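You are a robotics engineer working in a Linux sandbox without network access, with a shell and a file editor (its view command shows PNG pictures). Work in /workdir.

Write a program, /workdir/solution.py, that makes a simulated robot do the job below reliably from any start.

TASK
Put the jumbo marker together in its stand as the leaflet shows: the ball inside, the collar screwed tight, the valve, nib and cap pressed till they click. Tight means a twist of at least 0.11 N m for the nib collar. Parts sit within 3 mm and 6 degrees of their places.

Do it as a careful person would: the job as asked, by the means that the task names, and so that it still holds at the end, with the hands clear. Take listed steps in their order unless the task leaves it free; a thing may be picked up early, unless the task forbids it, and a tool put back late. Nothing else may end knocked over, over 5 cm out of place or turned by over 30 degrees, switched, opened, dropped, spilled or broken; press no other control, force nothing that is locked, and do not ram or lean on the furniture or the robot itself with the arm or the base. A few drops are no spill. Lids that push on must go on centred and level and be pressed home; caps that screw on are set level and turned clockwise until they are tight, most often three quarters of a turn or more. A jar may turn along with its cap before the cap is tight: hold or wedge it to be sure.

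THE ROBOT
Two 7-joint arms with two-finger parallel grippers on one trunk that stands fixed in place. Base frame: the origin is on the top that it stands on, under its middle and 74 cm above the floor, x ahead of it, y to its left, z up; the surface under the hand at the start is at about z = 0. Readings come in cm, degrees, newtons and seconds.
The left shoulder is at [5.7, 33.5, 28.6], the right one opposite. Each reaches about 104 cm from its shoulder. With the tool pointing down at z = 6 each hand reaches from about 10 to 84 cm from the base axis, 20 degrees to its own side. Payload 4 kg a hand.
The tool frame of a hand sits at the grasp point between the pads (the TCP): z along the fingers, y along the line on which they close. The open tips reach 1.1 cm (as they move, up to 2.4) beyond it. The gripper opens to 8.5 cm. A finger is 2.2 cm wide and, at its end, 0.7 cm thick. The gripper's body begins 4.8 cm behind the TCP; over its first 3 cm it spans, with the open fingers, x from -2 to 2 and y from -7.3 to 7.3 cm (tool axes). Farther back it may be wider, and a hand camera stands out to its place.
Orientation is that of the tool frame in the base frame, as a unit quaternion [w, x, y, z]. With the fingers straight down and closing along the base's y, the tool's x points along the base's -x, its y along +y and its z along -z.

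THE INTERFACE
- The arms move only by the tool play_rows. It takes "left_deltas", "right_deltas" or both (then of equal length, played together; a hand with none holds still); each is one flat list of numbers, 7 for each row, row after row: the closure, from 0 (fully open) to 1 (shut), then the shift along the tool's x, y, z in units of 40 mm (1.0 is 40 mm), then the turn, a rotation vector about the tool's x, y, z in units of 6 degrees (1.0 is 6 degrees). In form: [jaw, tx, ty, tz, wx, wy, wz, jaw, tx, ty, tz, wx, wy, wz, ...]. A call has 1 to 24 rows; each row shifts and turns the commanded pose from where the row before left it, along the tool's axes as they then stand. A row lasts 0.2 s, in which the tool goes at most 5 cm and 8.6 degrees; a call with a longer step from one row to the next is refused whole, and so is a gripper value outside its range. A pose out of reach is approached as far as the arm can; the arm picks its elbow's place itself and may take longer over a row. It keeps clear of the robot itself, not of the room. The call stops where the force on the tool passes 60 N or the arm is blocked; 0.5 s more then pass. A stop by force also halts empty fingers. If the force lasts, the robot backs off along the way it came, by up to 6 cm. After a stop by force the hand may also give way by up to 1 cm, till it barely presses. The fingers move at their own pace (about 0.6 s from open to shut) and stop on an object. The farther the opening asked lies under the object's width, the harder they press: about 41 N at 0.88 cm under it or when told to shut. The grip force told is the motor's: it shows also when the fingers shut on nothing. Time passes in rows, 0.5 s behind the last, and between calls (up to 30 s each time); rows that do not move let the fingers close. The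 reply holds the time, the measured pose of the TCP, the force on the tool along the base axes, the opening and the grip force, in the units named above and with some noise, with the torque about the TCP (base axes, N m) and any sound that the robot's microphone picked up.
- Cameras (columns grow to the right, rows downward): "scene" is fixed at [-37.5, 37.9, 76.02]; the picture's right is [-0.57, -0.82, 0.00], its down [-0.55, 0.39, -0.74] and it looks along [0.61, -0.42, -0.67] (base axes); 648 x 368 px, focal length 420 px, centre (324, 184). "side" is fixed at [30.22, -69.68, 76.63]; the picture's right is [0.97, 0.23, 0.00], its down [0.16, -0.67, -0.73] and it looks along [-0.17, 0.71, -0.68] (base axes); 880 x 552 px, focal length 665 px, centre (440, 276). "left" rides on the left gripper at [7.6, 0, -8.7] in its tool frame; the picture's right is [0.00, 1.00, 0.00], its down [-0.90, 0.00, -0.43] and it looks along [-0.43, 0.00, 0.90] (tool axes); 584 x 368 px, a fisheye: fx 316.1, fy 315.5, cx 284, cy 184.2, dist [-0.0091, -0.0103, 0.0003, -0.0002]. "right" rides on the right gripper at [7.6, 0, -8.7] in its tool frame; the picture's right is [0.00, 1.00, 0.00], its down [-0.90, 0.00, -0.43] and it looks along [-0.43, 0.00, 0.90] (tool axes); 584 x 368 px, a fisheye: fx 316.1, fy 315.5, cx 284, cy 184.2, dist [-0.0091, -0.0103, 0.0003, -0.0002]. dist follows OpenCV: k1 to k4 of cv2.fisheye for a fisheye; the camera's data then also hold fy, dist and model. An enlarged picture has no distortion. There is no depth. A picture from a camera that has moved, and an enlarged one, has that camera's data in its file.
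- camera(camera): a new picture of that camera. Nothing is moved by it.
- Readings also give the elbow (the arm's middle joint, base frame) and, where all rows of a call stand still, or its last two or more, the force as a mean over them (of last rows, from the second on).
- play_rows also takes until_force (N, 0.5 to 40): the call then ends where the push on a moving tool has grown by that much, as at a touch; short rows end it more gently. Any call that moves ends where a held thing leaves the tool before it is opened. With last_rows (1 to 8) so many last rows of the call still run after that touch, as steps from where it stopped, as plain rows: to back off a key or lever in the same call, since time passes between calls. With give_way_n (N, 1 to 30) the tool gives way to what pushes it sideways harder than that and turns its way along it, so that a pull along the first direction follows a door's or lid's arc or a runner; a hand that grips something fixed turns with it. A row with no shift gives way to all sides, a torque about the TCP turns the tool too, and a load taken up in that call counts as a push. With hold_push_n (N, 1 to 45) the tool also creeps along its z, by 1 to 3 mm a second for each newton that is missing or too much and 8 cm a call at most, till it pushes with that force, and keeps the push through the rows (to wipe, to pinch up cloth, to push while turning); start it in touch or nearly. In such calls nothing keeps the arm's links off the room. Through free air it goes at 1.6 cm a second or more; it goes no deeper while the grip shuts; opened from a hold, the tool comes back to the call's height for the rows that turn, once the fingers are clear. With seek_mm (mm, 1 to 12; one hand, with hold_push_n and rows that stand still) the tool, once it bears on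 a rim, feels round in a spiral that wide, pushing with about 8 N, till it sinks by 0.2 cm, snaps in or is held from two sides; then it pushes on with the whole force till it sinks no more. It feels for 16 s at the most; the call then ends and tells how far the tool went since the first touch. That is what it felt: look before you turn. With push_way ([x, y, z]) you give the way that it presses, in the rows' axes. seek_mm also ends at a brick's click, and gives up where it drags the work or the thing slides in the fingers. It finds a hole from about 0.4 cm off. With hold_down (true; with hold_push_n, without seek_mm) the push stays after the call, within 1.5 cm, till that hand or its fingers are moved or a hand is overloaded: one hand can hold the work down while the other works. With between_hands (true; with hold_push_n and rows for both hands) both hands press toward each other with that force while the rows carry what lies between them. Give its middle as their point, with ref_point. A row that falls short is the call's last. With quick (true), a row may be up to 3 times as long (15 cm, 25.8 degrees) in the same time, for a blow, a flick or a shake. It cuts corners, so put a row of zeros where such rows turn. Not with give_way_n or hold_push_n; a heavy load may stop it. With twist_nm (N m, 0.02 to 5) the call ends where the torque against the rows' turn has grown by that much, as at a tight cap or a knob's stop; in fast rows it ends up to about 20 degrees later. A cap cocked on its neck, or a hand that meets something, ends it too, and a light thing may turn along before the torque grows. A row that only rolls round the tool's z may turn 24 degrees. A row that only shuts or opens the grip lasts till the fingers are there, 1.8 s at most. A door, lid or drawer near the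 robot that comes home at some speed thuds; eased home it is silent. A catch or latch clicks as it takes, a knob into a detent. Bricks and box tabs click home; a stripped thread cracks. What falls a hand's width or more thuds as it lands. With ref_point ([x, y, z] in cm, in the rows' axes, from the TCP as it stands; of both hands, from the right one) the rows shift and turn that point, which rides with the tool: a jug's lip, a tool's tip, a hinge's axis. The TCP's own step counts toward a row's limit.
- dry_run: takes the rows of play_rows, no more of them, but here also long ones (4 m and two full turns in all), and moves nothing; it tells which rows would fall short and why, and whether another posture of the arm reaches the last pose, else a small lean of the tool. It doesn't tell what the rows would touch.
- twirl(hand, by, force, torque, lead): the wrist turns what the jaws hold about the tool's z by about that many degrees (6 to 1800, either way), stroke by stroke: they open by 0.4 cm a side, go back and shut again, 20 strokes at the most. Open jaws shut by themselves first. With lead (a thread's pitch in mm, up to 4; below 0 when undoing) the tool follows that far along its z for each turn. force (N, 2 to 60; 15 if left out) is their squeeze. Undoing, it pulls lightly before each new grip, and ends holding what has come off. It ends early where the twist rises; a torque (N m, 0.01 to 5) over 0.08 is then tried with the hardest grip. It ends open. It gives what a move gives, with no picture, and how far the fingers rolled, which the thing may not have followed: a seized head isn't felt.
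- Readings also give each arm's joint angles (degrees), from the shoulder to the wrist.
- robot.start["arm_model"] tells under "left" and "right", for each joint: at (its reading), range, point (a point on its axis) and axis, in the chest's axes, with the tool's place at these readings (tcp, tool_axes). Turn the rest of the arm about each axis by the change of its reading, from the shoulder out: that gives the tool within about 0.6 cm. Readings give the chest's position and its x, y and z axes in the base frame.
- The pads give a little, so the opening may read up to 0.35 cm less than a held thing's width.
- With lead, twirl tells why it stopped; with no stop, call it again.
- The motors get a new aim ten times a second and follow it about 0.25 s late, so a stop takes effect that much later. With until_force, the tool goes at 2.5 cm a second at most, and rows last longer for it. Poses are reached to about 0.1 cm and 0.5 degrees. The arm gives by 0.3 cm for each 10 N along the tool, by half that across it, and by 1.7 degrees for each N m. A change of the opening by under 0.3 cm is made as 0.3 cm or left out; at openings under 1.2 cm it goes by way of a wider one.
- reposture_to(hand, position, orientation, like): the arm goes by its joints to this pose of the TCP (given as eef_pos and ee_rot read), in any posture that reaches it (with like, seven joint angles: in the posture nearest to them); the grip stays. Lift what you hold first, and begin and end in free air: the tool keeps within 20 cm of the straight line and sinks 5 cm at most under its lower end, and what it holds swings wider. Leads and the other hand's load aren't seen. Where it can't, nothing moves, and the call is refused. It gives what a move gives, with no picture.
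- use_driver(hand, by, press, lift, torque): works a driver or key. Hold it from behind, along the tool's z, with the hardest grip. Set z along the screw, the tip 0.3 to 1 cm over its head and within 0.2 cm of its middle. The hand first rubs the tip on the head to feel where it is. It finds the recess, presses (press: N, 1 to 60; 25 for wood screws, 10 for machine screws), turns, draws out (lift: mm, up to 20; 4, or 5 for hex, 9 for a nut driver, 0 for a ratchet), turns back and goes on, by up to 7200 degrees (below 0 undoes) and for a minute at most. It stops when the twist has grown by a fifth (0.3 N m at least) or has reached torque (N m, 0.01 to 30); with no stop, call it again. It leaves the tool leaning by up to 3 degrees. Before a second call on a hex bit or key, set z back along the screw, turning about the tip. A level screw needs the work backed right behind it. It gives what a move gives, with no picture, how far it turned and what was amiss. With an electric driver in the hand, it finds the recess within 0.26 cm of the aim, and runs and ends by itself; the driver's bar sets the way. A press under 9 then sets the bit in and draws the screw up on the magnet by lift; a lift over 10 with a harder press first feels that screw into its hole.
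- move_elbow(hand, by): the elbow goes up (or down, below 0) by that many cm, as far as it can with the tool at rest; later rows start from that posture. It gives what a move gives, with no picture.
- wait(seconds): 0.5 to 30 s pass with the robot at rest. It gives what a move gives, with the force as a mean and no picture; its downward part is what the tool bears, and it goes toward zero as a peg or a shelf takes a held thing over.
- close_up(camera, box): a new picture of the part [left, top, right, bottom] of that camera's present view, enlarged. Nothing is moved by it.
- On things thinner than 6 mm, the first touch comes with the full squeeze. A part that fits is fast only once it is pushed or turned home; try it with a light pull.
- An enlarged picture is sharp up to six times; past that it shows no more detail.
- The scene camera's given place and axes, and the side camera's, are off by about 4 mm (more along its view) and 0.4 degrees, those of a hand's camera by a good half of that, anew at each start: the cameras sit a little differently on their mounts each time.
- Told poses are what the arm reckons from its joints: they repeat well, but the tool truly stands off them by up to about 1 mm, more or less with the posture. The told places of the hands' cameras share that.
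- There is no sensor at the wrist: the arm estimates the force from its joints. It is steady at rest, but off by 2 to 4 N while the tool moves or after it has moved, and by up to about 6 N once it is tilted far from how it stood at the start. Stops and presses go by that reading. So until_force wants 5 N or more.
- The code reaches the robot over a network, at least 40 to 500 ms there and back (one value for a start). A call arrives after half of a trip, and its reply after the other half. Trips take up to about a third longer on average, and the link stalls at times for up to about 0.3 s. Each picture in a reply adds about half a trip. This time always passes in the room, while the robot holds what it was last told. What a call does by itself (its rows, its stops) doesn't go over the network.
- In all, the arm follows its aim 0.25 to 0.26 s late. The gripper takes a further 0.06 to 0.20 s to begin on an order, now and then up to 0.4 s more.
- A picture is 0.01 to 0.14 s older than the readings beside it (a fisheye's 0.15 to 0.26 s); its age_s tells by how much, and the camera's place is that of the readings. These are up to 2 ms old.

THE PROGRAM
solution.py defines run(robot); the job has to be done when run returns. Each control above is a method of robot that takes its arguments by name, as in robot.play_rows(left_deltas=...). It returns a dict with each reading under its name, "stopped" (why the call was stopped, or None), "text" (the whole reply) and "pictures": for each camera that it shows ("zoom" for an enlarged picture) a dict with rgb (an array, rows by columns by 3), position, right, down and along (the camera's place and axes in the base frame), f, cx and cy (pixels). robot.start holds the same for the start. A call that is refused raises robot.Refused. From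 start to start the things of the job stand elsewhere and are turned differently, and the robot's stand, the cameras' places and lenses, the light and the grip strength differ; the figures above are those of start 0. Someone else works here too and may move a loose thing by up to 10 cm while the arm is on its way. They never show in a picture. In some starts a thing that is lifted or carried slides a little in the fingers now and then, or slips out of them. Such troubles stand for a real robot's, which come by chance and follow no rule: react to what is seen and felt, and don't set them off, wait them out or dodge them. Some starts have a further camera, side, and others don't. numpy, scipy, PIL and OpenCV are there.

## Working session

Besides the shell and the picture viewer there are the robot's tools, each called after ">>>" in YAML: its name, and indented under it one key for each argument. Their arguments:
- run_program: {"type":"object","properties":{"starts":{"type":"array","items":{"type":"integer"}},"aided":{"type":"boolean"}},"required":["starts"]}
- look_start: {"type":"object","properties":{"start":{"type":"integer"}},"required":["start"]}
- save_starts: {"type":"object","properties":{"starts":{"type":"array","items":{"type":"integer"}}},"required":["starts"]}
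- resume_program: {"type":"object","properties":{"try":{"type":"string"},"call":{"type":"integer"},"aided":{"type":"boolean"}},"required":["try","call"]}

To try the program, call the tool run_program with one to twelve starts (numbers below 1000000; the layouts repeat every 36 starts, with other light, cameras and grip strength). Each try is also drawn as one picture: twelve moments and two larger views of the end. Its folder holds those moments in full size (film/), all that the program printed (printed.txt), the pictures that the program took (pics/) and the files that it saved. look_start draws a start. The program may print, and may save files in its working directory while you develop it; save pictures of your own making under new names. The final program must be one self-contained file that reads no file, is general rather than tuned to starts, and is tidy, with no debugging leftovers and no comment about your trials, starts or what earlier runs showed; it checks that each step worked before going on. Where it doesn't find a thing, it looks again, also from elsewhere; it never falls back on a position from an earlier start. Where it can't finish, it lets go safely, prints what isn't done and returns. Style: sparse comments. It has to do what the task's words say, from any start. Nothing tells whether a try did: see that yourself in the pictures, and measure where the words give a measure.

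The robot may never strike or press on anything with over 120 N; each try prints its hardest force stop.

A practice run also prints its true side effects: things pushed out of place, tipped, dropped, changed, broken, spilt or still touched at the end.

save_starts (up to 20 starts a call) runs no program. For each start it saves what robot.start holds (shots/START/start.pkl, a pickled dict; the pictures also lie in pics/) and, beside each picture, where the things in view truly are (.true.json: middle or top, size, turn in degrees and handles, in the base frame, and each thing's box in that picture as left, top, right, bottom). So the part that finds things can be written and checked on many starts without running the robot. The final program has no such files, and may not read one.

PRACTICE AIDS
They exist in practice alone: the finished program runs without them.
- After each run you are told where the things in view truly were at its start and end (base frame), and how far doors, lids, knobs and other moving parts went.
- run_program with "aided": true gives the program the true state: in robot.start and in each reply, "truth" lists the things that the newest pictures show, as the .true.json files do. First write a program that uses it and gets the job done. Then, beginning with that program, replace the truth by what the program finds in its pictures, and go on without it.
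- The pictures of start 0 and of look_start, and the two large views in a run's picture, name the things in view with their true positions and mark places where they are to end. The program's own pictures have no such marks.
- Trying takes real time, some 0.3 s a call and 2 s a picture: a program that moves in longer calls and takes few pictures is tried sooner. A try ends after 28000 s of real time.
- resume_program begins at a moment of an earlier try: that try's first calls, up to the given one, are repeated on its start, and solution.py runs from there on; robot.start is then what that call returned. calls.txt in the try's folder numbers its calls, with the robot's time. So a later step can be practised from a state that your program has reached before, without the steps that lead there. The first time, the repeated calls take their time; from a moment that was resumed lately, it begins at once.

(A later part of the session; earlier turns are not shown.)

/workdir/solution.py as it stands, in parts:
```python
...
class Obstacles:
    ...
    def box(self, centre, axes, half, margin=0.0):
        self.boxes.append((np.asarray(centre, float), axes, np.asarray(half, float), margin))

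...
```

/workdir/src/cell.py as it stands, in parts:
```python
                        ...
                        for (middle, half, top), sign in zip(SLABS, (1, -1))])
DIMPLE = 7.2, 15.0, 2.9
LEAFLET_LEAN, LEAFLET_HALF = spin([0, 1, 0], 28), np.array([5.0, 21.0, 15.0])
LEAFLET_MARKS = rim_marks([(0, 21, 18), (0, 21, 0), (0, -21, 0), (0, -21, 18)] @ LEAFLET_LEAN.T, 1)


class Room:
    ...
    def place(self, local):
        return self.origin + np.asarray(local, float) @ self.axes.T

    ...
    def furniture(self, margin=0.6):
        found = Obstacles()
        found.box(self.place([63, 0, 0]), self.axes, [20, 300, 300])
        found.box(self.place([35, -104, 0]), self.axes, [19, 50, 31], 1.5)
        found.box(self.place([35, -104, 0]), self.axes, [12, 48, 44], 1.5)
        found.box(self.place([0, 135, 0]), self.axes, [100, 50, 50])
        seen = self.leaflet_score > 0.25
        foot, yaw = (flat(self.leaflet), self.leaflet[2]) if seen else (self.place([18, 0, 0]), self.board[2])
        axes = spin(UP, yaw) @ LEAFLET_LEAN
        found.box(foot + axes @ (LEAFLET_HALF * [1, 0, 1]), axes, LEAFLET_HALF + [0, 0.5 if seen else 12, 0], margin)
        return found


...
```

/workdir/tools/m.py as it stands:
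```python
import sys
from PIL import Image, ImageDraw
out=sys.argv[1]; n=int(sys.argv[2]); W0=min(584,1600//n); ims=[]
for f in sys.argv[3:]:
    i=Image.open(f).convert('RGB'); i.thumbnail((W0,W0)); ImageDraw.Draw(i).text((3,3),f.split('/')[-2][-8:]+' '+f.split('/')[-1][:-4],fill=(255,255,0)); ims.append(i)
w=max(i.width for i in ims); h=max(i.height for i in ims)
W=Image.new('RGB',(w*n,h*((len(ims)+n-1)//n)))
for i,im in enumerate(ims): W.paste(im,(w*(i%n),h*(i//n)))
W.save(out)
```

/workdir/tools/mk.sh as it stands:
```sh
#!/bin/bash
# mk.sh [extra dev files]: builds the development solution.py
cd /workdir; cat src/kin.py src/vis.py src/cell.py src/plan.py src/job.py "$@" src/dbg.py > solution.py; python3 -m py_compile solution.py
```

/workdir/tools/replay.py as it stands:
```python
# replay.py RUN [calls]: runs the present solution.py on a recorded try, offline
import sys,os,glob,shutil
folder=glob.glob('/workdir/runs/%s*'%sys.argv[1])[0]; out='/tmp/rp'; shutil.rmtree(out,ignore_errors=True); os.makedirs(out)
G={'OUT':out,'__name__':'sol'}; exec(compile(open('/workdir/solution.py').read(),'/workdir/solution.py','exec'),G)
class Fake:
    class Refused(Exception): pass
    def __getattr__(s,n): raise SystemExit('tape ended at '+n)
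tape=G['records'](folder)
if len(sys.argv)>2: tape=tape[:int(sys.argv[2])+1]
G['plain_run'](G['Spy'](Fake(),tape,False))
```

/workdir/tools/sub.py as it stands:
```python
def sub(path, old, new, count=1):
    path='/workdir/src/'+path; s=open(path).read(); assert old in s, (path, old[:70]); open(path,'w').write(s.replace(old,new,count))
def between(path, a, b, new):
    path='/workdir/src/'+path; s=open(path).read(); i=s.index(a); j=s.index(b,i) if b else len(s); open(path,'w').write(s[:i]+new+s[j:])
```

View /tmp/a.png

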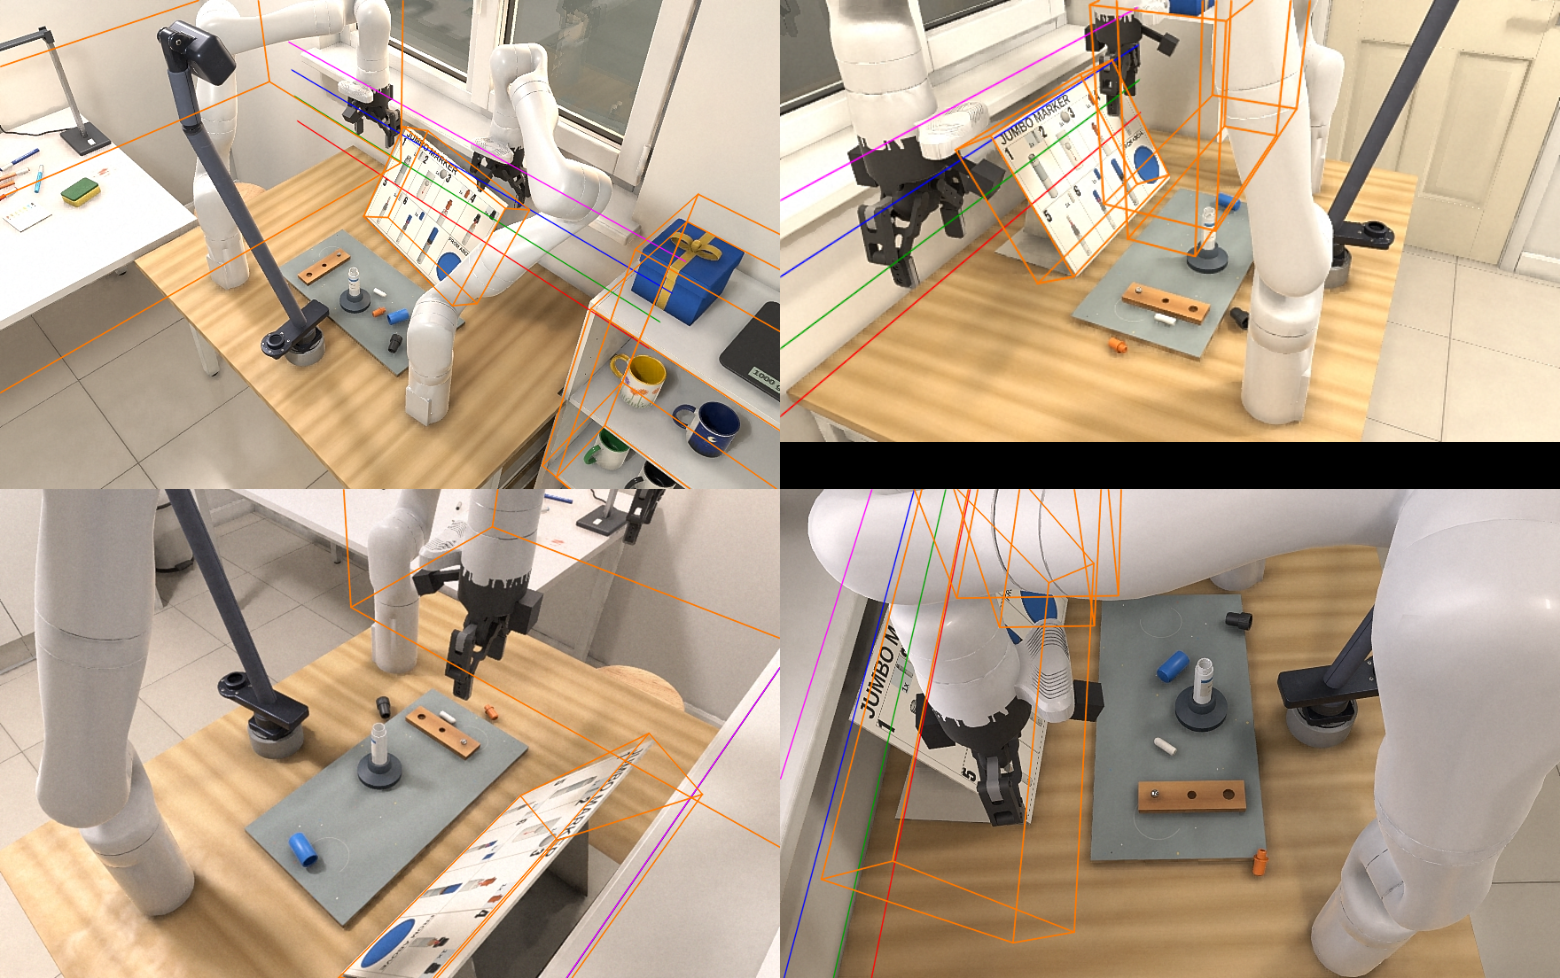

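```bash
cd /workdir && cat > /tmp/s.py <<'EOF'
exec(open('/workdir/tools/sub.py').read())
between('cell.py','''        found.box(self.place([63, 0, 0])''','''        seen = self.leaflet_score''','''        for middle, half in WALL, SILL, SHELF, SHELF_LOAD, DESK:
            found.box(self.place(middle), self.axes, half, 1.5)
''')
sub('cell.py','''DIMPLE = 7.2, 15.0, 2.9
''','''DIMPLE = 7.2, 15.0, 2.9
WALL, SILL, DESK = ((64.5, 0, 0), (20, 300, 300)), ((52, 0, 0), (10, 300, 20)), ((0, 136, 0), (100, 50, 50))
SHELF, SHELF_LOAD = ((35, -104, 0), (19, 50, 31)), ((35, -104, 0), (12, 48, 44))
''')
EOF
python3 /tmp/s.py; tools/mk.sh; rm data/leaflets.pkl; cp solution.py old/sol_031.py; cat tools/planchk.py | head -40; timeout 200 python3 tools/replay.py 030_start253 60 2>&1 | grep -v -E '^  #|^travel|^survey|^  route' | cut -c1-170 | tail -8
```

```text
import sys; exec(open('/workdir/tools/lib.py').read())
say=lambda *a:None
for f in sorted(glob.glob('/workdir/runs/024_*/layout.pkl'))[int(sys.argv[1]):int(sys.argv[2])]:
    d=pickle.load(open(f,'rb')); n=int(f.split('start')[1][:3])%36
    class R: start=start(n); Refused=Exception
    j=Job(R); j.room.board=d['board']; j.room.leaflet=d['leaflet']; j.room.origin,j.room.axes=flat(d['board']),spin(UP,d['board'][2]); j.centre=d['centre']
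    for p in PARTS[1:]:
        pose=Pose(*d['loose'][p.name]); over=np.vstack(p.shape.placed(pose.foot,pose.axis))[:,2].min()-np.array(LEVELS); pose.foot[2]-=over[abs(over).argmin()]; j.loose[p]=pose
    j.loose[BALL_PART]=BALL.posed(j.room.place([7.2,15,2.9]),UP)
    print('layout',n,d['board'])
    for p in PARTS:
        t=time.time(); out=[]
        for h in HANDS:
            g=j.space(h,p.width+1.4,alone=True).ranked(j.grip_goals(h,p),j.cell.joints(h))
            if g:
                g=g[0]; a=g.r.T@j.loose[p].axis; held=j.loose[p].seen_from(g.note[0].p,g.r)
                out.append('%s %.1f pitch %.0f side %+.0f z %.2f spare %.1f up %d dep %.2f'%(h[0],g.cost,np.degrees(np.arcsin(-a[2])),np.sign(a[0]),g.r[2,2],g.note[2]-p.width,g.note[1][2]>0.999,0 if not p.piece else 2.4-(held.foot-held.axis*held.foot[0]/(held.axis[0]+1e-9))[2]))
            else: out.append(h[0]+' none')
        if all('none' in o for o in out) or '-v' in sys.argv: print('  %-6s'%p.name,' | '.join(out),'%.1fs'%(time.time()-t))
        if all('none' in o for o in out):
            for h,gs in j.options(p,j.rough_goals):
                g=gs[0]; print('     rough',h,'%.1f'%g.cost,'axis in tool',g.r.T@j.loose[p].axis,'z',g.r[:,2],'w',g.note[0].note,'gap %.1f'%g.note[2],'foot in tool',j.loose[p].seen_from(g.note[0].p,g.r).foot,'%.1fs'%(time.time()-t))
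        del j.loose[p]
        if p is COLLAR_PART and '-v' in sys.argv:
            j.top=16.7; tip=2.38; t=time.time(); out=[]
            swept = sweep(j.centre + UP * (COLLAR_PART.seat + 0.4 + tip), 4.2)
            for hand in HANDS:
                for goal in j.reachable(hand, j.from_above(j.top + tip + 3, COLLAR_PART.seat + tip), count=1)[:1]:
                    more = swept, j.cell.body(hand, goal.posture)
                    for hold in j.reachable(OTHER[hand], j.barrel_grips(OTHER[hand], more[:1]), more=more[1:], count=1)[:1]:
                        out.append('%s %.1f hold %.1f az %.0f z %.2f side %+.0f h %.1f'%(hand,goal.cost,hold.cost,azimuth_of(-hold.r[:,2]),hold.r[2,2],np.sign(hold.r[2,0]),hold.onward[0][0][2]))
            print('  screw ',' | '.join(out),'%.1fs'%(time.time()-t))
        if p.piece: j.top=p.seat+p.shape.length
ball [28.06 15.82  3.08] 0.87 [True] ('ball', [28.2, 16.0, 2.9], 'tilt', 0)
glance [ 0.03 -0.08  0.  ] 0.03 0.73
ball in hand [0.09 0.   2.03] [0.02 0.02 2.03] [19.99  1.54 17.39] ('ball', [20.0, 1.7, 17.4], 'tilt', 0)
drop [20.03  1.43 13.05] ('ball', [20.0, 1.6, 13.7], 'tilt', 0) ('barrel', [20.0, 1.5, 7.4], 'tilt', 0)
inside [-0.2  0.   0. ] 0.87 ('ball', [20.0, 1.6, 2.8], 'tilt', 2)
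inspect valve [24.81 21.17  2.15] [ 0.99 -0.06  0.12] 0.96 1.0 ('valve', [24.8, 21.1, 2.1], 'tilt', 83)
options valve [('left', [6.2, 6.4]), ('right', [4.5, 4.7])]
tape differs at 49: reposture_to for close_up
```

>>> run_program:
  starts: [260,261,262,263,264,265,266,267,268,269,270,271]
  aided: true

```text
start 260: the program ran to its end; ended at 647 s after 285 calls; force stops 0; side effects: none; picture: runs/031_start260/film.png
truly, at the start (base frame, cm): mixing ball middle [27.2, 12.2, 2.9], turned -97.0 degrees; pump valve middle [10.9, 18.3, 0.9], turned 174.0 degrees; nib collar middle [21.6, -9.2, 2.5], turned 123.0 degrees; felt nib middle [23.2, 22.6, 1.4], turned 77.0 degrees; jumbo cap middle [14.2, -14.4, 2.6], turned -47.0 degrees; jumbo marker leaflet middle [50.6, -3.0, 13.3], turned -94.0 degrees; marker barrel middle [18.2, -1.9, 7.4], turned -97.0 degrees; marker parts board middle [22.2, -2.3, 0.6], turned -97.0 degrees
truly, at the end (base frame, cm): mixing ball middle [18.0, -1.7, 2.8], turned -87.0 degrees; pump valve middle [18.2, -1.9, 12.5], turned -153.0 degrees; nib collar middle [18.2, -1.9, 13.8], turned 65.0 degrees; felt nib middle [18.2, -1.9, 16.1], turned -52.0 degrees; jumbo cap middle [18.2, -1.9, 16.0], turned 1.0 degrees; gift box middle [42.8, -68.8, 36.6], turned -97.0 degrees; parts block middle [22.0, 12.8, 1.8], turned -97.0 degrees
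The marker is put together.

start 261: the program ran to its end; ended at 621 s after 274 calls; force stops 0; side effects: none; picture: runs/031_start261/film.png
truly, at the start (base frame, cm): mixing ball middle [33.1, 13.4, 2.9], turned -103.0 degrees; pump valve middle [23.0, 25.7, 1.6], turned 68.0 degrees; nib collar middle [13.2, -20.1, 2.5], turned 127.0 degrees; felt nib middle [14.6, 19.4, 0.6], turned 169.0 degrees; jumbo cap middle [25.6, -12.4, 2.6], turned 43.0 degrees; jumbo marker leaflet middle [53.4, -9.4, 13.3], turned -112.0 degrees; marker barrel middle [22.8, 0.4, 7.4], turned -103.0 degrees; marker parts board middle [26.7, -0.5, 0.6], turned -103.0 degrees; marker stand middle [22.8, 0.4, 3.2], turned -103.0 degrees; parts block middle [28.0, 14.6, 1.8], turned -103.0 degrees
truly, at the end (base frame, cm): mixing ball middle [22.6, 0.4, 2.8], turned -124.0 degrees; pump valve middle [22.8, 0.4, 12.5], turned -79.0 degrees; nib collar middle [22.8, 0.4, 13.8], turned 53.0 degrees; felt nib middle [22.8, 0.4, 16.1], turned -18.0 degrees; jumbo cap middle [22.8, 0.4, 16.0], turned 39.0 degrees; gift box middle [40.4, -68.7, 36.6], turned -103.0 degrees; parts block middle [28.0, 14.6, 1.8], turned -103.0 degrees
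truly, parts that move: window handle turns from 0 (shut) to 90 (open) degrees: 0 at the start, 0 to 0 on the way, 0 at the end; window sash turns from 0 (shut) to 80 (open) degrees: 0 at the start, 0 to 0 on the way, 0 at the end
The marker is put together.

start 262: the program ran to its end; ended at 629 s after 277 calls; force stops 0; side effects: none; picture: runs/031_start262/film.png
truly, at the start (base frame, cm): mixing ball middle [28.5, 10.3, 2.9], turned -100.0 degrees; pump valve middle [21.5, 19.1, 2.1], turned 69.0 degrees; nib collar middle [15.3, -24.2, 2.5], turned 47.0 degrees; felt nib middle [10.7, 14.2, 0.6], turned -14.0 degrees; jumbo cap middle [17.4, -11.7, 2.6], turned -63.0 degrees; jumbo marker leaflet middle [51.7, -3.4, 13.3], turned -91.0 degrees; parts block middle [23.4, 11.3, 1.8], turned -100.0 degrees; marker barrel middle [18.8, -3.2, 7.4], turned -100.0 degrees; marker parts board middle [22.7, -3.9, 0.6], turned -100.0 degrees; marker stand middle [18.8, -3.2, 3.2], turned -100.0 degrees
truly, at the end (base frame, cm): mixing ball middle [18.7, -3.0, 2.8], turned -63.0 degrees; pump valve middle [18.8, -3.1, 12.5], turned -70.0 degrees; nib collar middle [18.8, -3.1, 13.8], turned 74.0 degrees; felt nib middle [18.8, -3.1, 16.1], turned 41.0 degrees; jumbo cap middle [18.8, -3.1, 16.0], turned 115.0 degrees; gift box middle [39.6, -71.4, 36.6], turned -100.0 degrees; parts block middle [23.4, 11.3, 1.8], turned -100.0 degrees
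The marker is put together.

start 263: the program ran to its end; ended at 464 s after 252 calls; force stops 0; side effects: none; picture: runs/031_start263/film.png
truly, at the start (base frame, cm): mixing ball middle [28.4, 19.7, 2.9], turned -91.0 degrees; pump valve middle [21.3, 24.5, 2.1], turned 102.0 degrees; nib collar middle [26.8, -15.5, 2.5], turned 87.0 degrees; felt nib middle [14.5, 22.4, 1.8], turned 130.0 degrees; jumbo cap middle [24.8, -4.6, 2.6], turned -26.0 degrees; marker barrel middle [21.1, 4.8, 7.4], turned -91.0 degrees; jumbo marker leaflet middle [53.4, 12.9, 13.3], turned -88.0 degrees; marker stand middle [21.1, 4.8, 3.2], turned -91.0 degrees; marker parts board middle [25.1, 4.7, 0.6], turned -91.0 degrees; parts block middle [23.2, 19.8, 1.8], turned -91.0 degrees
truly, at the end (base frame, cm): mixing ball middle [21.0, 4.8, 2.8], turned -75.0 degrees; pump valve middle [21.4, 24.5, 2.2], turned 103.0 degrees; nib collar middle [26.8, -15.5, 2.5], turned 87.0 degrees; felt nib middle [14.5, 22.4, 1.8], turned 130.0 degrees; jumbo cap middle [24.8, -4.6, 2.6], turned -26.0 degrees; gift box middle [53.0, -59.0, 36.6], turned -91.0 degrees; parts block middle [23.2, 19.8, 1.8], turned -91.0 degrees; jumbo marker leaflet middle [53.4, 12.9, 13.3], turned -88.0 degrees
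Mishap: the fingers missed the valve.
Mishap: the fingers missed the valve.
Mishap: the fingers missed the valve.
Mishap: the fingers missed the valve.
Mishap: the fingers missed the valve.
Mishap: the fingers missed the valve.
Not done: valve, collar, nib, cap

start 264: the program ran to its end; ended at 820 s after 299 calls; force stops 0; side effects: none; picture: runs/031_start264/film.png
truly, at the start (base frame, cm): mixing ball middle [18.8, -3.4, 2.9], turned -43.0 degrees; pump valve middle [29.9, -15.2, 2.1], turned -127.0 degrees; nib collar middle [33.2, -34.0, 2.5], turned 137.0 degrees; felt nib middle [17.5, -13.6, 1.8], turned -131.0 degrees; jumbo cap middle [30.4, -24.0, 2.6], turned 86.0 degrees; jumbo marker leaflet middle [41.1, 8.3, 13.3], turned -50.0 degrees; marker barrel middle [24.9, -18.9, 7.4], turned -43.0 degrees; marker parts board middle [27.6, -16.0, 0.6], turned -43.0 degrees; marker stand middle [24.9, -18.9, 3.2], turned -43.0 degrees; window handle middle [52.7, 24.0, 68.7], turned to 0.0 degrees (shut 0.0, open 90.0)
truly, at the end (base frame, cm): mixing ball middle [24.7, -18.9, 2.8], turned -43.0 degrees; pump valve middle [24.9, -18.9, 12.5], turned -31.0 degrees; nib collar middle [24.9, -18.9, 13.8], turned -79.0 degrees; felt nib middle [24.9, -18.9, 16.1], turned -62.0 degrees; jumbo cap middle [24.9, -18.9, 16.0], turned -97.0 degrees
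truly, parts that move: window handle turns from 0 (shut) to 90 (open) degrees: 0 at the start, 0 to 0 on the way, 0 at the end
The marker is put together.

start 265: the program ran to its end; ended at 642 s after 279 calls; force stops 0; side effects: none; picture: runs/031_start265/film.png
truly, at the start (base frame, cm): mixing ball middle [27.6, 25.1, 2.9], turned -88.0 degrees; pump valve middle [25.0, 34.7, 1.6], turned 105.0 degrees; nib collar middle [9.3, 25.6, 1.3], turned 145.0 degrees; felt nib middle [24.3, -0.1, 1.8], turned 160.0 degrees; jumbo cap middle [22.2, -12.9, 2.6], turned 138.0 degrees; jumbo marker leaflet middle [53.0, 5.0, 13.3], turned -92.0 degrees; marker barrel middle [21.0, 9.8, 7.4], turned -88.0 degrees; marker stand middle [21.0, 9.8, 3.2], turned -88.0 degrees; marker parts board middle [25.0, 10.0, 0.6], turned -88.0 degrees; parts block middle [22.4, 24.9, 1.8], turned -88.0 degrees
truly, at the end (base frame, cm): mixing ball middle [20.9, 9.7, 2.8], turned -95.0 degrees; pump valve middle [21.0, 9.8, 12.5], turned 74.0 degrees; nib collar middle [21.0, 9.8, 13.8], turned -47.0 degrees; felt nib middle [21.0, 9.8, 16.1], turned 73.0 degrees; jumbo cap middle [21.0, 9.8, 16.0], turned 59.0 degrees; gift box middle [55.8, -52.4, 36.6], turned -88.0 degrees
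The marker is put together.

start 266: the program ran to its end; ended at 659 s after 299 calls; force stops 0; side effects: none; picture: runs/031_start266/film.png
truly, at the start (base frame, cm): mixing ball middle [32.6, 20.0, 2.9], turned -103.0 degrees; pump valve middle [7.2, -6.8, 0.9], turned 135.0 degrees; nib collar middle [17.9, -4.2, 2.5], turned 137.0 degrees; felt nib middle [19.3, 28.4, 1.8], turned 116.0 degrees; jumbo cap middle [26.2, -17.0, 2.6], turned 149.0 degrees; jumbo marker leaflet middle [52.5, -3.9, 13.3], turned -93.0 degrees; marker barrel middle [22.1, 7.1, 7.4], turned -103.0 degrees; parts block middle [27.6, 21.2, 1.8], turned -103.0 degrees; marker parts board middle [26.0, 6.2, 0.6], turned -103.0 degrees; marker stand middle [22.1, 7.1, 3.2], turned -103.0 degrees
truly, at the end (base frame, cm): nib collar middle [22.2, 7.0, 13.8], turned -24.0 degrees; felt nib middle [22.2, 7.0, 16.1], turned -86.0 degrees; jumbo cap middle [22.2, 7.0, 16.0], turned 62.0 degrees; gift box middle [39.1, -62.2, 36.6], turned -103.0 degrees; parts block middle [27.5, 21.2, 1.8], turned -103.0 degrees
Mishap: the nib is not where it was.
The marker is put together.

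start 267: the program ran to its end; ended at 642 s after 261 calls; force stops 0; side effects: none; picture: runs/031_start267/film.png
truly, at the start (base frame, cm): mixing ball middle [19.5, -0.7, 2.9], turned -35.0 degrees; pump valve middle [22.1, -8.2, 2.1], turned 164.0 degrees; nib collar middle [42.4, -26.5, 2.5], turned -69.0 degrees; felt nib middle [32.2, -20.1, 1.8], turned -83.0 degrees; jumbo cap middle [48.8, -22.0, 2.6], turned 8.0 degrees; jumbo marker leaflet middle [42.0, 13.5, 13.3], turned -27.0 degrees; marker barrel middle [27.6, -15.3, 7.4], turned -35.0 degrees; marker parts board middle [29.9, -12.0, 0.6], turned -35.0 degrees; marker stand middle [27.6, -15.3, 3.2], turned -35.0 degrees
truly, at the end (base frame, cm): mixing ball middle [27.5, -15.3, 2.8], turned -38.0 degrees; pump valve middle [27.6, -15.2, 12.5], turned -47.0 degrees; nib collar middle [27.6, -15.2, 13.8], turned 39.0 degrees; felt nib middle [27.6, -15.2, 16.1], turned -60.0 degrees; jumbo cap middle [27.6, -15.2, 16.0], turned -46.0 degrees; jumbo marker leaflet middle [42.0, 13.5, 13.3], turned -27.0 degrees
truly, parts that move: window sash turns from 0 (shut) to 80 (open) degrees: 0 at the start, 0 to 0 on the way, 0 at the end
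The marker is put together.

start 268: the program ran to its end; ended at 665 s after 267 calls; force stops 0; side effects: none; picture: runs/031_start268/film.png
truly, at the start (base frame, cm): mixing ball middle [22.7, 16.6, 2.9], turned -90.0 degrees; pump valve middle [9.2, -8.5, 2.1], turned -54.0 degrees; nib collar middle [16.4, -20.7, 2.5], turned -124.0 degrees; felt nib middle [15.1, 25.1, 1.8], turned -151.0 degrees; jumbo cap middle [9.5, -15.5, 2.6], turned 13.0 degrees; jumbo marker leaflet middle [49.7, 5.5, 13.3], turned -86.0 degrees; parts block middle [17.5, 16.6, 1.8], turned -90.0 degrees; marker barrel middle [15.5, 1.6, 7.4], turned -90.0 degrees; marker parts board middle [19.5, 1.6, 0.6], turned -90.0 degrees; gift box middle [48.1, -61.9, 36.6], turned -90.0 degrees; marker stand middle [15.5, 1.6, 3.2], turned -90.0 degrees
truly, at the end (base frame, cm): mixing ball middle [15.3, 1.7, 2.8], turned -159.0 degrees; pump valve middle [15.5, 1.6, 12.5], turned 43.0 degrees; nib collar middle [15.5, 1.6, 13.8], turned 85.0 degrees; felt nib middle [15.5, 1.6, 16.1], turned -78.0 degrees; jumbo cap middle [15.5, 1.6, 16.0], turned 12.0 degrees; gift box middle [48.1, -61.9, 36.6], turned -90.0 degrees; parts block middle [17.5, 16.6, 1.8], turned -90.0 degrees
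The marker is put together.

start 269: the program ran to its end; ended at 568 s after 265 calls; force stops 0; side effects: none; picture: runs/031_start269/film.png
truly, at the start (base frame, cm): mixing ball middle [28.0, 15.1, 2.9], turned -95.0 degrees; pump valve middle [26.9, 24.9, 1.6], turned 98.0 degrees; nib collar middle [12.4, -14.6, 2.5], turned -58.0 degrees; felt nib middle [16.8, -11.0, 1.8], turned -125.0 degrees; jumbo cap middle [18.7, -19.5, 2.6], turned -178.0 degrees; jumbo marker leaflet middle [51.2, 0.4, 13.3], turned -90.0 degrees; parts block middle [22.9, 15.5, 1.8], turned -95.0 degrees; marker barrel middle [19.6, 0.7, 7.4], turned -95.0 degrees; marker parts board middle [23.5, 0.4, 0.6], turned -95.0 degrees; marker stand middle [19.6, 0.7, 3.2], turned -95.0 degrees
truly, at the end (base frame, cm): mixing ball middle [19.6, 0.9, 2.8], turned -71.0 degrees; pump valve middle [19.6, 0.7, 12.5], turned -35.0 degrees; nib collar middle [19.6, 0.7, 13.8], turned 69.0 degrees; felt nib middle [19.6, 0.7, 16.1], turned 69.0 degrees; jumbo cap middle [19.6, 0.7, 16.0], turned 35.0 degrees; gift box middle [46.4, -65.3, 36.6], turned -95.0 degrees; parts block middle [22.8, 15.5, 1.8], turned -95.0 degrees
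The marker is put together.

start 270: the program ran to its end; ended at 667 s after 263 calls; force stops 0; side effects: none; picture: runs/031_start270/film.png
truly, at the start (base frame, cm): mixing ball middle [25.2, 16.4, 2.9], turned -88.0 degrees; pump valve middle [17.2, 19.8, 2.1], turned 54.0 degrees; nib collar middle [18.2, -20.4, 2.5], turned 172.0 degrees; felt nib middle [24.1, -5.9, 1.8], turned 129.0 degrees; jumbo cap middle [24.8, -12.3, 2.6], turned 76.0 degrees; jumbo marker leaflet middle [49.8, 8.9, 13.3], turned -83.0 degrees; marker barrel middle [18.6, 1.1, 7.4], turned -88.0 degrees; parts block middle [20.0, 16.2, 1.8], turned -88.0 degrees; marker parts board middle [22.6, 1.3, 0.6], turned -88.0 degrees; marker stand middle [18.6, 1.1, 3.2], turned -88.0 degrees
truly, at the end (base frame, cm): mixing ball middle [18.6, 1.1, 2.8], turned -94.0 degrees; pump valve middle [18.6, 1.1, 12.5], turned -26.0 degrees; nib collar middle [18.6, 1.1, 13.8], turned 41.0 degrees; felt nib middle [18.6, 1.1, 16.1], turned -33.0 degrees; jumbo cap middle [18.6, 1.1, 16.0], turned -58.0 degrees; gift box middle [53.6, -61.0, 36.6], turned -88.0 degrees; parts block middle [20.0, 16.1, 1.8], turned -87.0 degrees
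The marker is put together.

start 271: the program ran to its end; ended at 616 s after 262 calls; force stops 0; side effects: none; picture: runs/031_start271/film.png
truly, at the start (base frame, cm): mixing ball middle [24.6, 19.3, 2.9], turned -90.0 degrees; pump valve middle [21.0, -13.1, 2.1], turned 156.0 degrees; nib collar middle [18.2, -4.8, 2.5], turned -158.0 degrees; felt nib middle [26.7, 28.0, 1.8], turned -147.0 degrees; jumbo cap middle [9.9, -16.5, 2.6], turned -25.0 degrees; jumbo marker leaflet middle [49.2, 6.5, 13.3], turned -100.0 degrees; parts block middle [19.4, 19.3, 1.8], turned -90.0 degrees; marker barrel middle [17.4, 4.3, 7.4], turned -90.0 degrees; marker parts board middle [21.4, 4.3, 0.6], turned -90.0 degrees; marker stand middle [17.4, 4.3, 3.2], turned -90.0 degrees
truly, at the end (base frame, cm): mixing ball middle [17.3, 4.4, 2.8], turned -108.0 degrees; pump valve middle [17.4, 4.2, 12.5], turned 66.0 degrees; nib collar middle [17.4, 4.2, 13.8], turned 78.0 degrees; felt nib middle [17.4, 4.2, 16.1], turned -71.0 degrees; jumbo cap middle [17.4, 4.2, 16.0], turned -35.0 degrees; gift box middle [49.6, -59.3, 36.6], turned -90.0 degrees; daisy mug middle [47.2, -58.7, 3.7], turned -95.0 degrees
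The marker is put together.
```

```bash
cd /workdir; grep -v -E '^  route|^survey|^travel|^room|^marker' runs/031_start263/log.txt | grep -B8 TROUBLE | grep -v 'gap 8\.' | cut -c1-215 | head -42; for r in 026_start155; do grep -A6 'grip valve' runs/$r/log.txt | cut -c1-200; done; python3 tools/m.py /tmp/a.png 3 $(ls runs/031_start263/*i_valve*.jpg | head -2) $(ls runs/031_start263/*glance*.jpg | sed -n 2p)
```

```text
  #48 play r t 91.7 [17.34, 0.98, 21.76] F [-0.3, 0.2, -1.9] gap 2.93 0.1  
grip valve right [21.79 25.11  3.97] axis in tool [-1. -0.  0.] z [-0.08 -0.09 -0.99] way [0. 0. 1.] 2.9 0.97
glance [ 0.   -0.05  0.  ] 0.05 0.97
  #55 play r t 107.0 [21.81, 25.12, 7.03] F [-0.2, -0.1, -0.7] gap 2.93 0.0  
  #56 play r t 111.9 [21.82, 25.06, 3.92] F [-0.1, -0.3, -1.0] gap 2.93 0.1 {'until_force': 8} 
  #57 play r t 113.4 [21.83, 25.07, 3.95] F [0.0, -0.2, -0.9] gap 1.99 32.8  
  #58 play r t 114.8 [21.83, 25.06, 3.94] F [0.0, -0.3, -1.0] gap 2.88 0.0  
  #59 play r t 117.2 [21.86, 25.13, 8.47] F [0.1, -0.7, -0.8] gap 2.88 0.0  
TROUBLE the fingers missed the valve
--
  #86 play r t 160.2 [16.67, -9.3, 31.74] F [-0.4, -0.1, -1.4] gap 2.95 0.0  
grip valve right [21.81 25.1   3.97] axis in tool [-1.  0.  0.] z [-0.08 -0.09 -0.99] way [0. 0. 1.] 2.9 0.97
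glance [ 0.01 -0.07  0.  ] 0.06 0.98
  #93 play r t 175.6 [21.83, 25.01, 6.94] F [0.4, -0.7, -1.3] gap 2.95 0.0  
  #94 play r t 180.6 [21.88, 25.05, 3.88] F [-0.1, -0.2, -1.0] gap 2.95 0.1 {'until_force': 8} 
  #95 play r t 181.9 [21.87, 25.06, 3.89] F [-0.1, -0.2, -0.9] gap 1.99 32.8  
  #96 play r t 183.2 [21.87, 25.05, 3.89] F [0.0, -0.1, -1.0] gap 2.88 0.1  
  #97 play r t 185.5 [21.9, 25.13, 8.49] F [-1.2, -0.2, -1.5] gap 2.88 0.1  
TROUBLE the fingers missed the valve
--
  #124 play r t 227.9 [16.52, -9.17, 31.76] F [-0.7, -0.4, -1.4] gap 2.93 0.1  
grip valve right [21.81 25.08  3.97] axis in tool [-1. -0.  0.] z [-0.07 -0.09 -0.99] way [0. 0. 1.] 2.9 0.97
glance [ 0.02 -0.06  0.  ] 0.02 0.98
  #131 play r t 243.4 [21.86, 25.03, 6.99] F [-1.4, -0.1, -1.4] gap 2.93 0.0  
  #132 play r t 248.4 [21.88, 25.02, 3.94] F [-0.8, 0.5, -1.2] gap 2.93 0.0 {'until_force': 8} 
  #133 play r t 249.7 [21.88, 25.03, 3.97] F [-0.9, 0.4, -1.2] gap 1.99 32.3  
  #134 play r t 251.0 [21.88, 25.02, 3.96] F [-1.0, 0.4, -1.3] gap 2.88 0.0  
  #135 play r t 253.3 [21.9, 25.15, 8.52] F [0.5, 0.3, -2.1] gap 2.88 0.1  
TROUBLE the fingers missed the valve
--
  #162 play r t 295.7 [16.53, -9.23, 31.73] F [-1.0, -0.5, -0.9] gap 2.88 0.0  
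grip valve right [21.83 25.05  3.97] axis in tool [-1. -0.  0.] z [-0.07 -0.09 -0.99] way [0. 0. 1.] 2.9 0.97
glance [ 0.05 -0.06  0.  ] 0.03 0.98
  #169 play r t 311.2 [21.86, 24.95, 6.91] F [-2.2, -0.6, -0.1] gap 2.88 0.1  
  #170 play r t 316.1 [21.9, 25.01, 3.92] F [0.2, 0.0, -1.3] gap 2.88 0.0 {'until_force': 8} 
  #171 play r t 317.6 [21.9, 25.03, 3.97] F [-0.9, 0.2, 0.0] gap 1.99 33.0  
  #172 play r t 318.9 [21.9, 25.02, 3.96] F [-1.0, 0.0, -0.6] gap 2.88 0.0  
  #173 play r t 321.3 [21.91, 25.05, 8.47] F [-0.5, 0.3, -0.9] gap 2.88 0.0  
TROUBLE the fingers missed the valve
--
  #200 play r t 362.9 [16.56, -9.22, 31.74] F [-0.1, 0.9, 0.3] gap 2.93 0.0  
grip valve right [21.88 25.05  3.97] axis in tool [-1.  0.  0.] z [-0.07 -0.09 -0.99] way [0. 0. 1.] 2.9 0.97
grip valve right [21.81 25.17  3.97] axis in tool [-1.  0.  0.] z [-0.07 -0.09 -0.99] way [0. 0. 1.] 2.9 0.97
glance [ 0.01 -0.12  0.  ] 0.14 0.97
  #54 play r t 101.7 [21.86, 25.04, 7.01] F [0.6, -2.2, -0.1] gap 2.88 0.0  
  #55 play r t 106.5 [21.92, 25.08, 3.98] F [-0.1, -2.7, 0.1] gap 2.88 0.0 {'until_force': 8} 
  #56 play r t 107.8 [21.92, 25.09, 3.97] F [-0.5, -2.8, 0.4] gap 1.55 34.0  
  #57 play r t 110.0 [21.88, 25.07, 8.45] F [0.4, -1.7, 0.4] gap 1.55 34.2  
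travel right [33.17  5.7   8.47] [ 0.    0.11 -0.99] [  52.   35.   -0.  105.   -7.   36. -137.] 1.28 1 True
--
grip valve left [33.14  8.74  4.18] axis in tool [-0.98  0.   -0.17] z [ 0.   -0.06 -1.  ] way [0. 0. 1.] 2.59 2.79
glance [-0.05 -0.03  0.  ] 0.06 0.97
  #76 play l t 154.0 [33.06, 8.68, 7.16] F [0.4, -0.8, 1.5] gap 2.6 0.0  
  #77 play l t 158.8 [33.03, 8.75, 4.13] F [0.7, -0.9, 0.1] gap 2.6 0.1 {'until_force': 8} 
  #78 play l t 160.0 [33.03, 8.75, 4.14] F [0.8, -1.0, 0.4] gap 1.2 34.0  
  #79 play l t 162.2 [33.09, 8.75, 8.71] F [1.5, -1.5, 0.5] gap 1.2 33.7  
travel left [21.99  6.25 18.88] [-0.49 -0.85 -0.17] [  0.  50.   0. 132. -61.  79.   2.] 1.43 2 True
```

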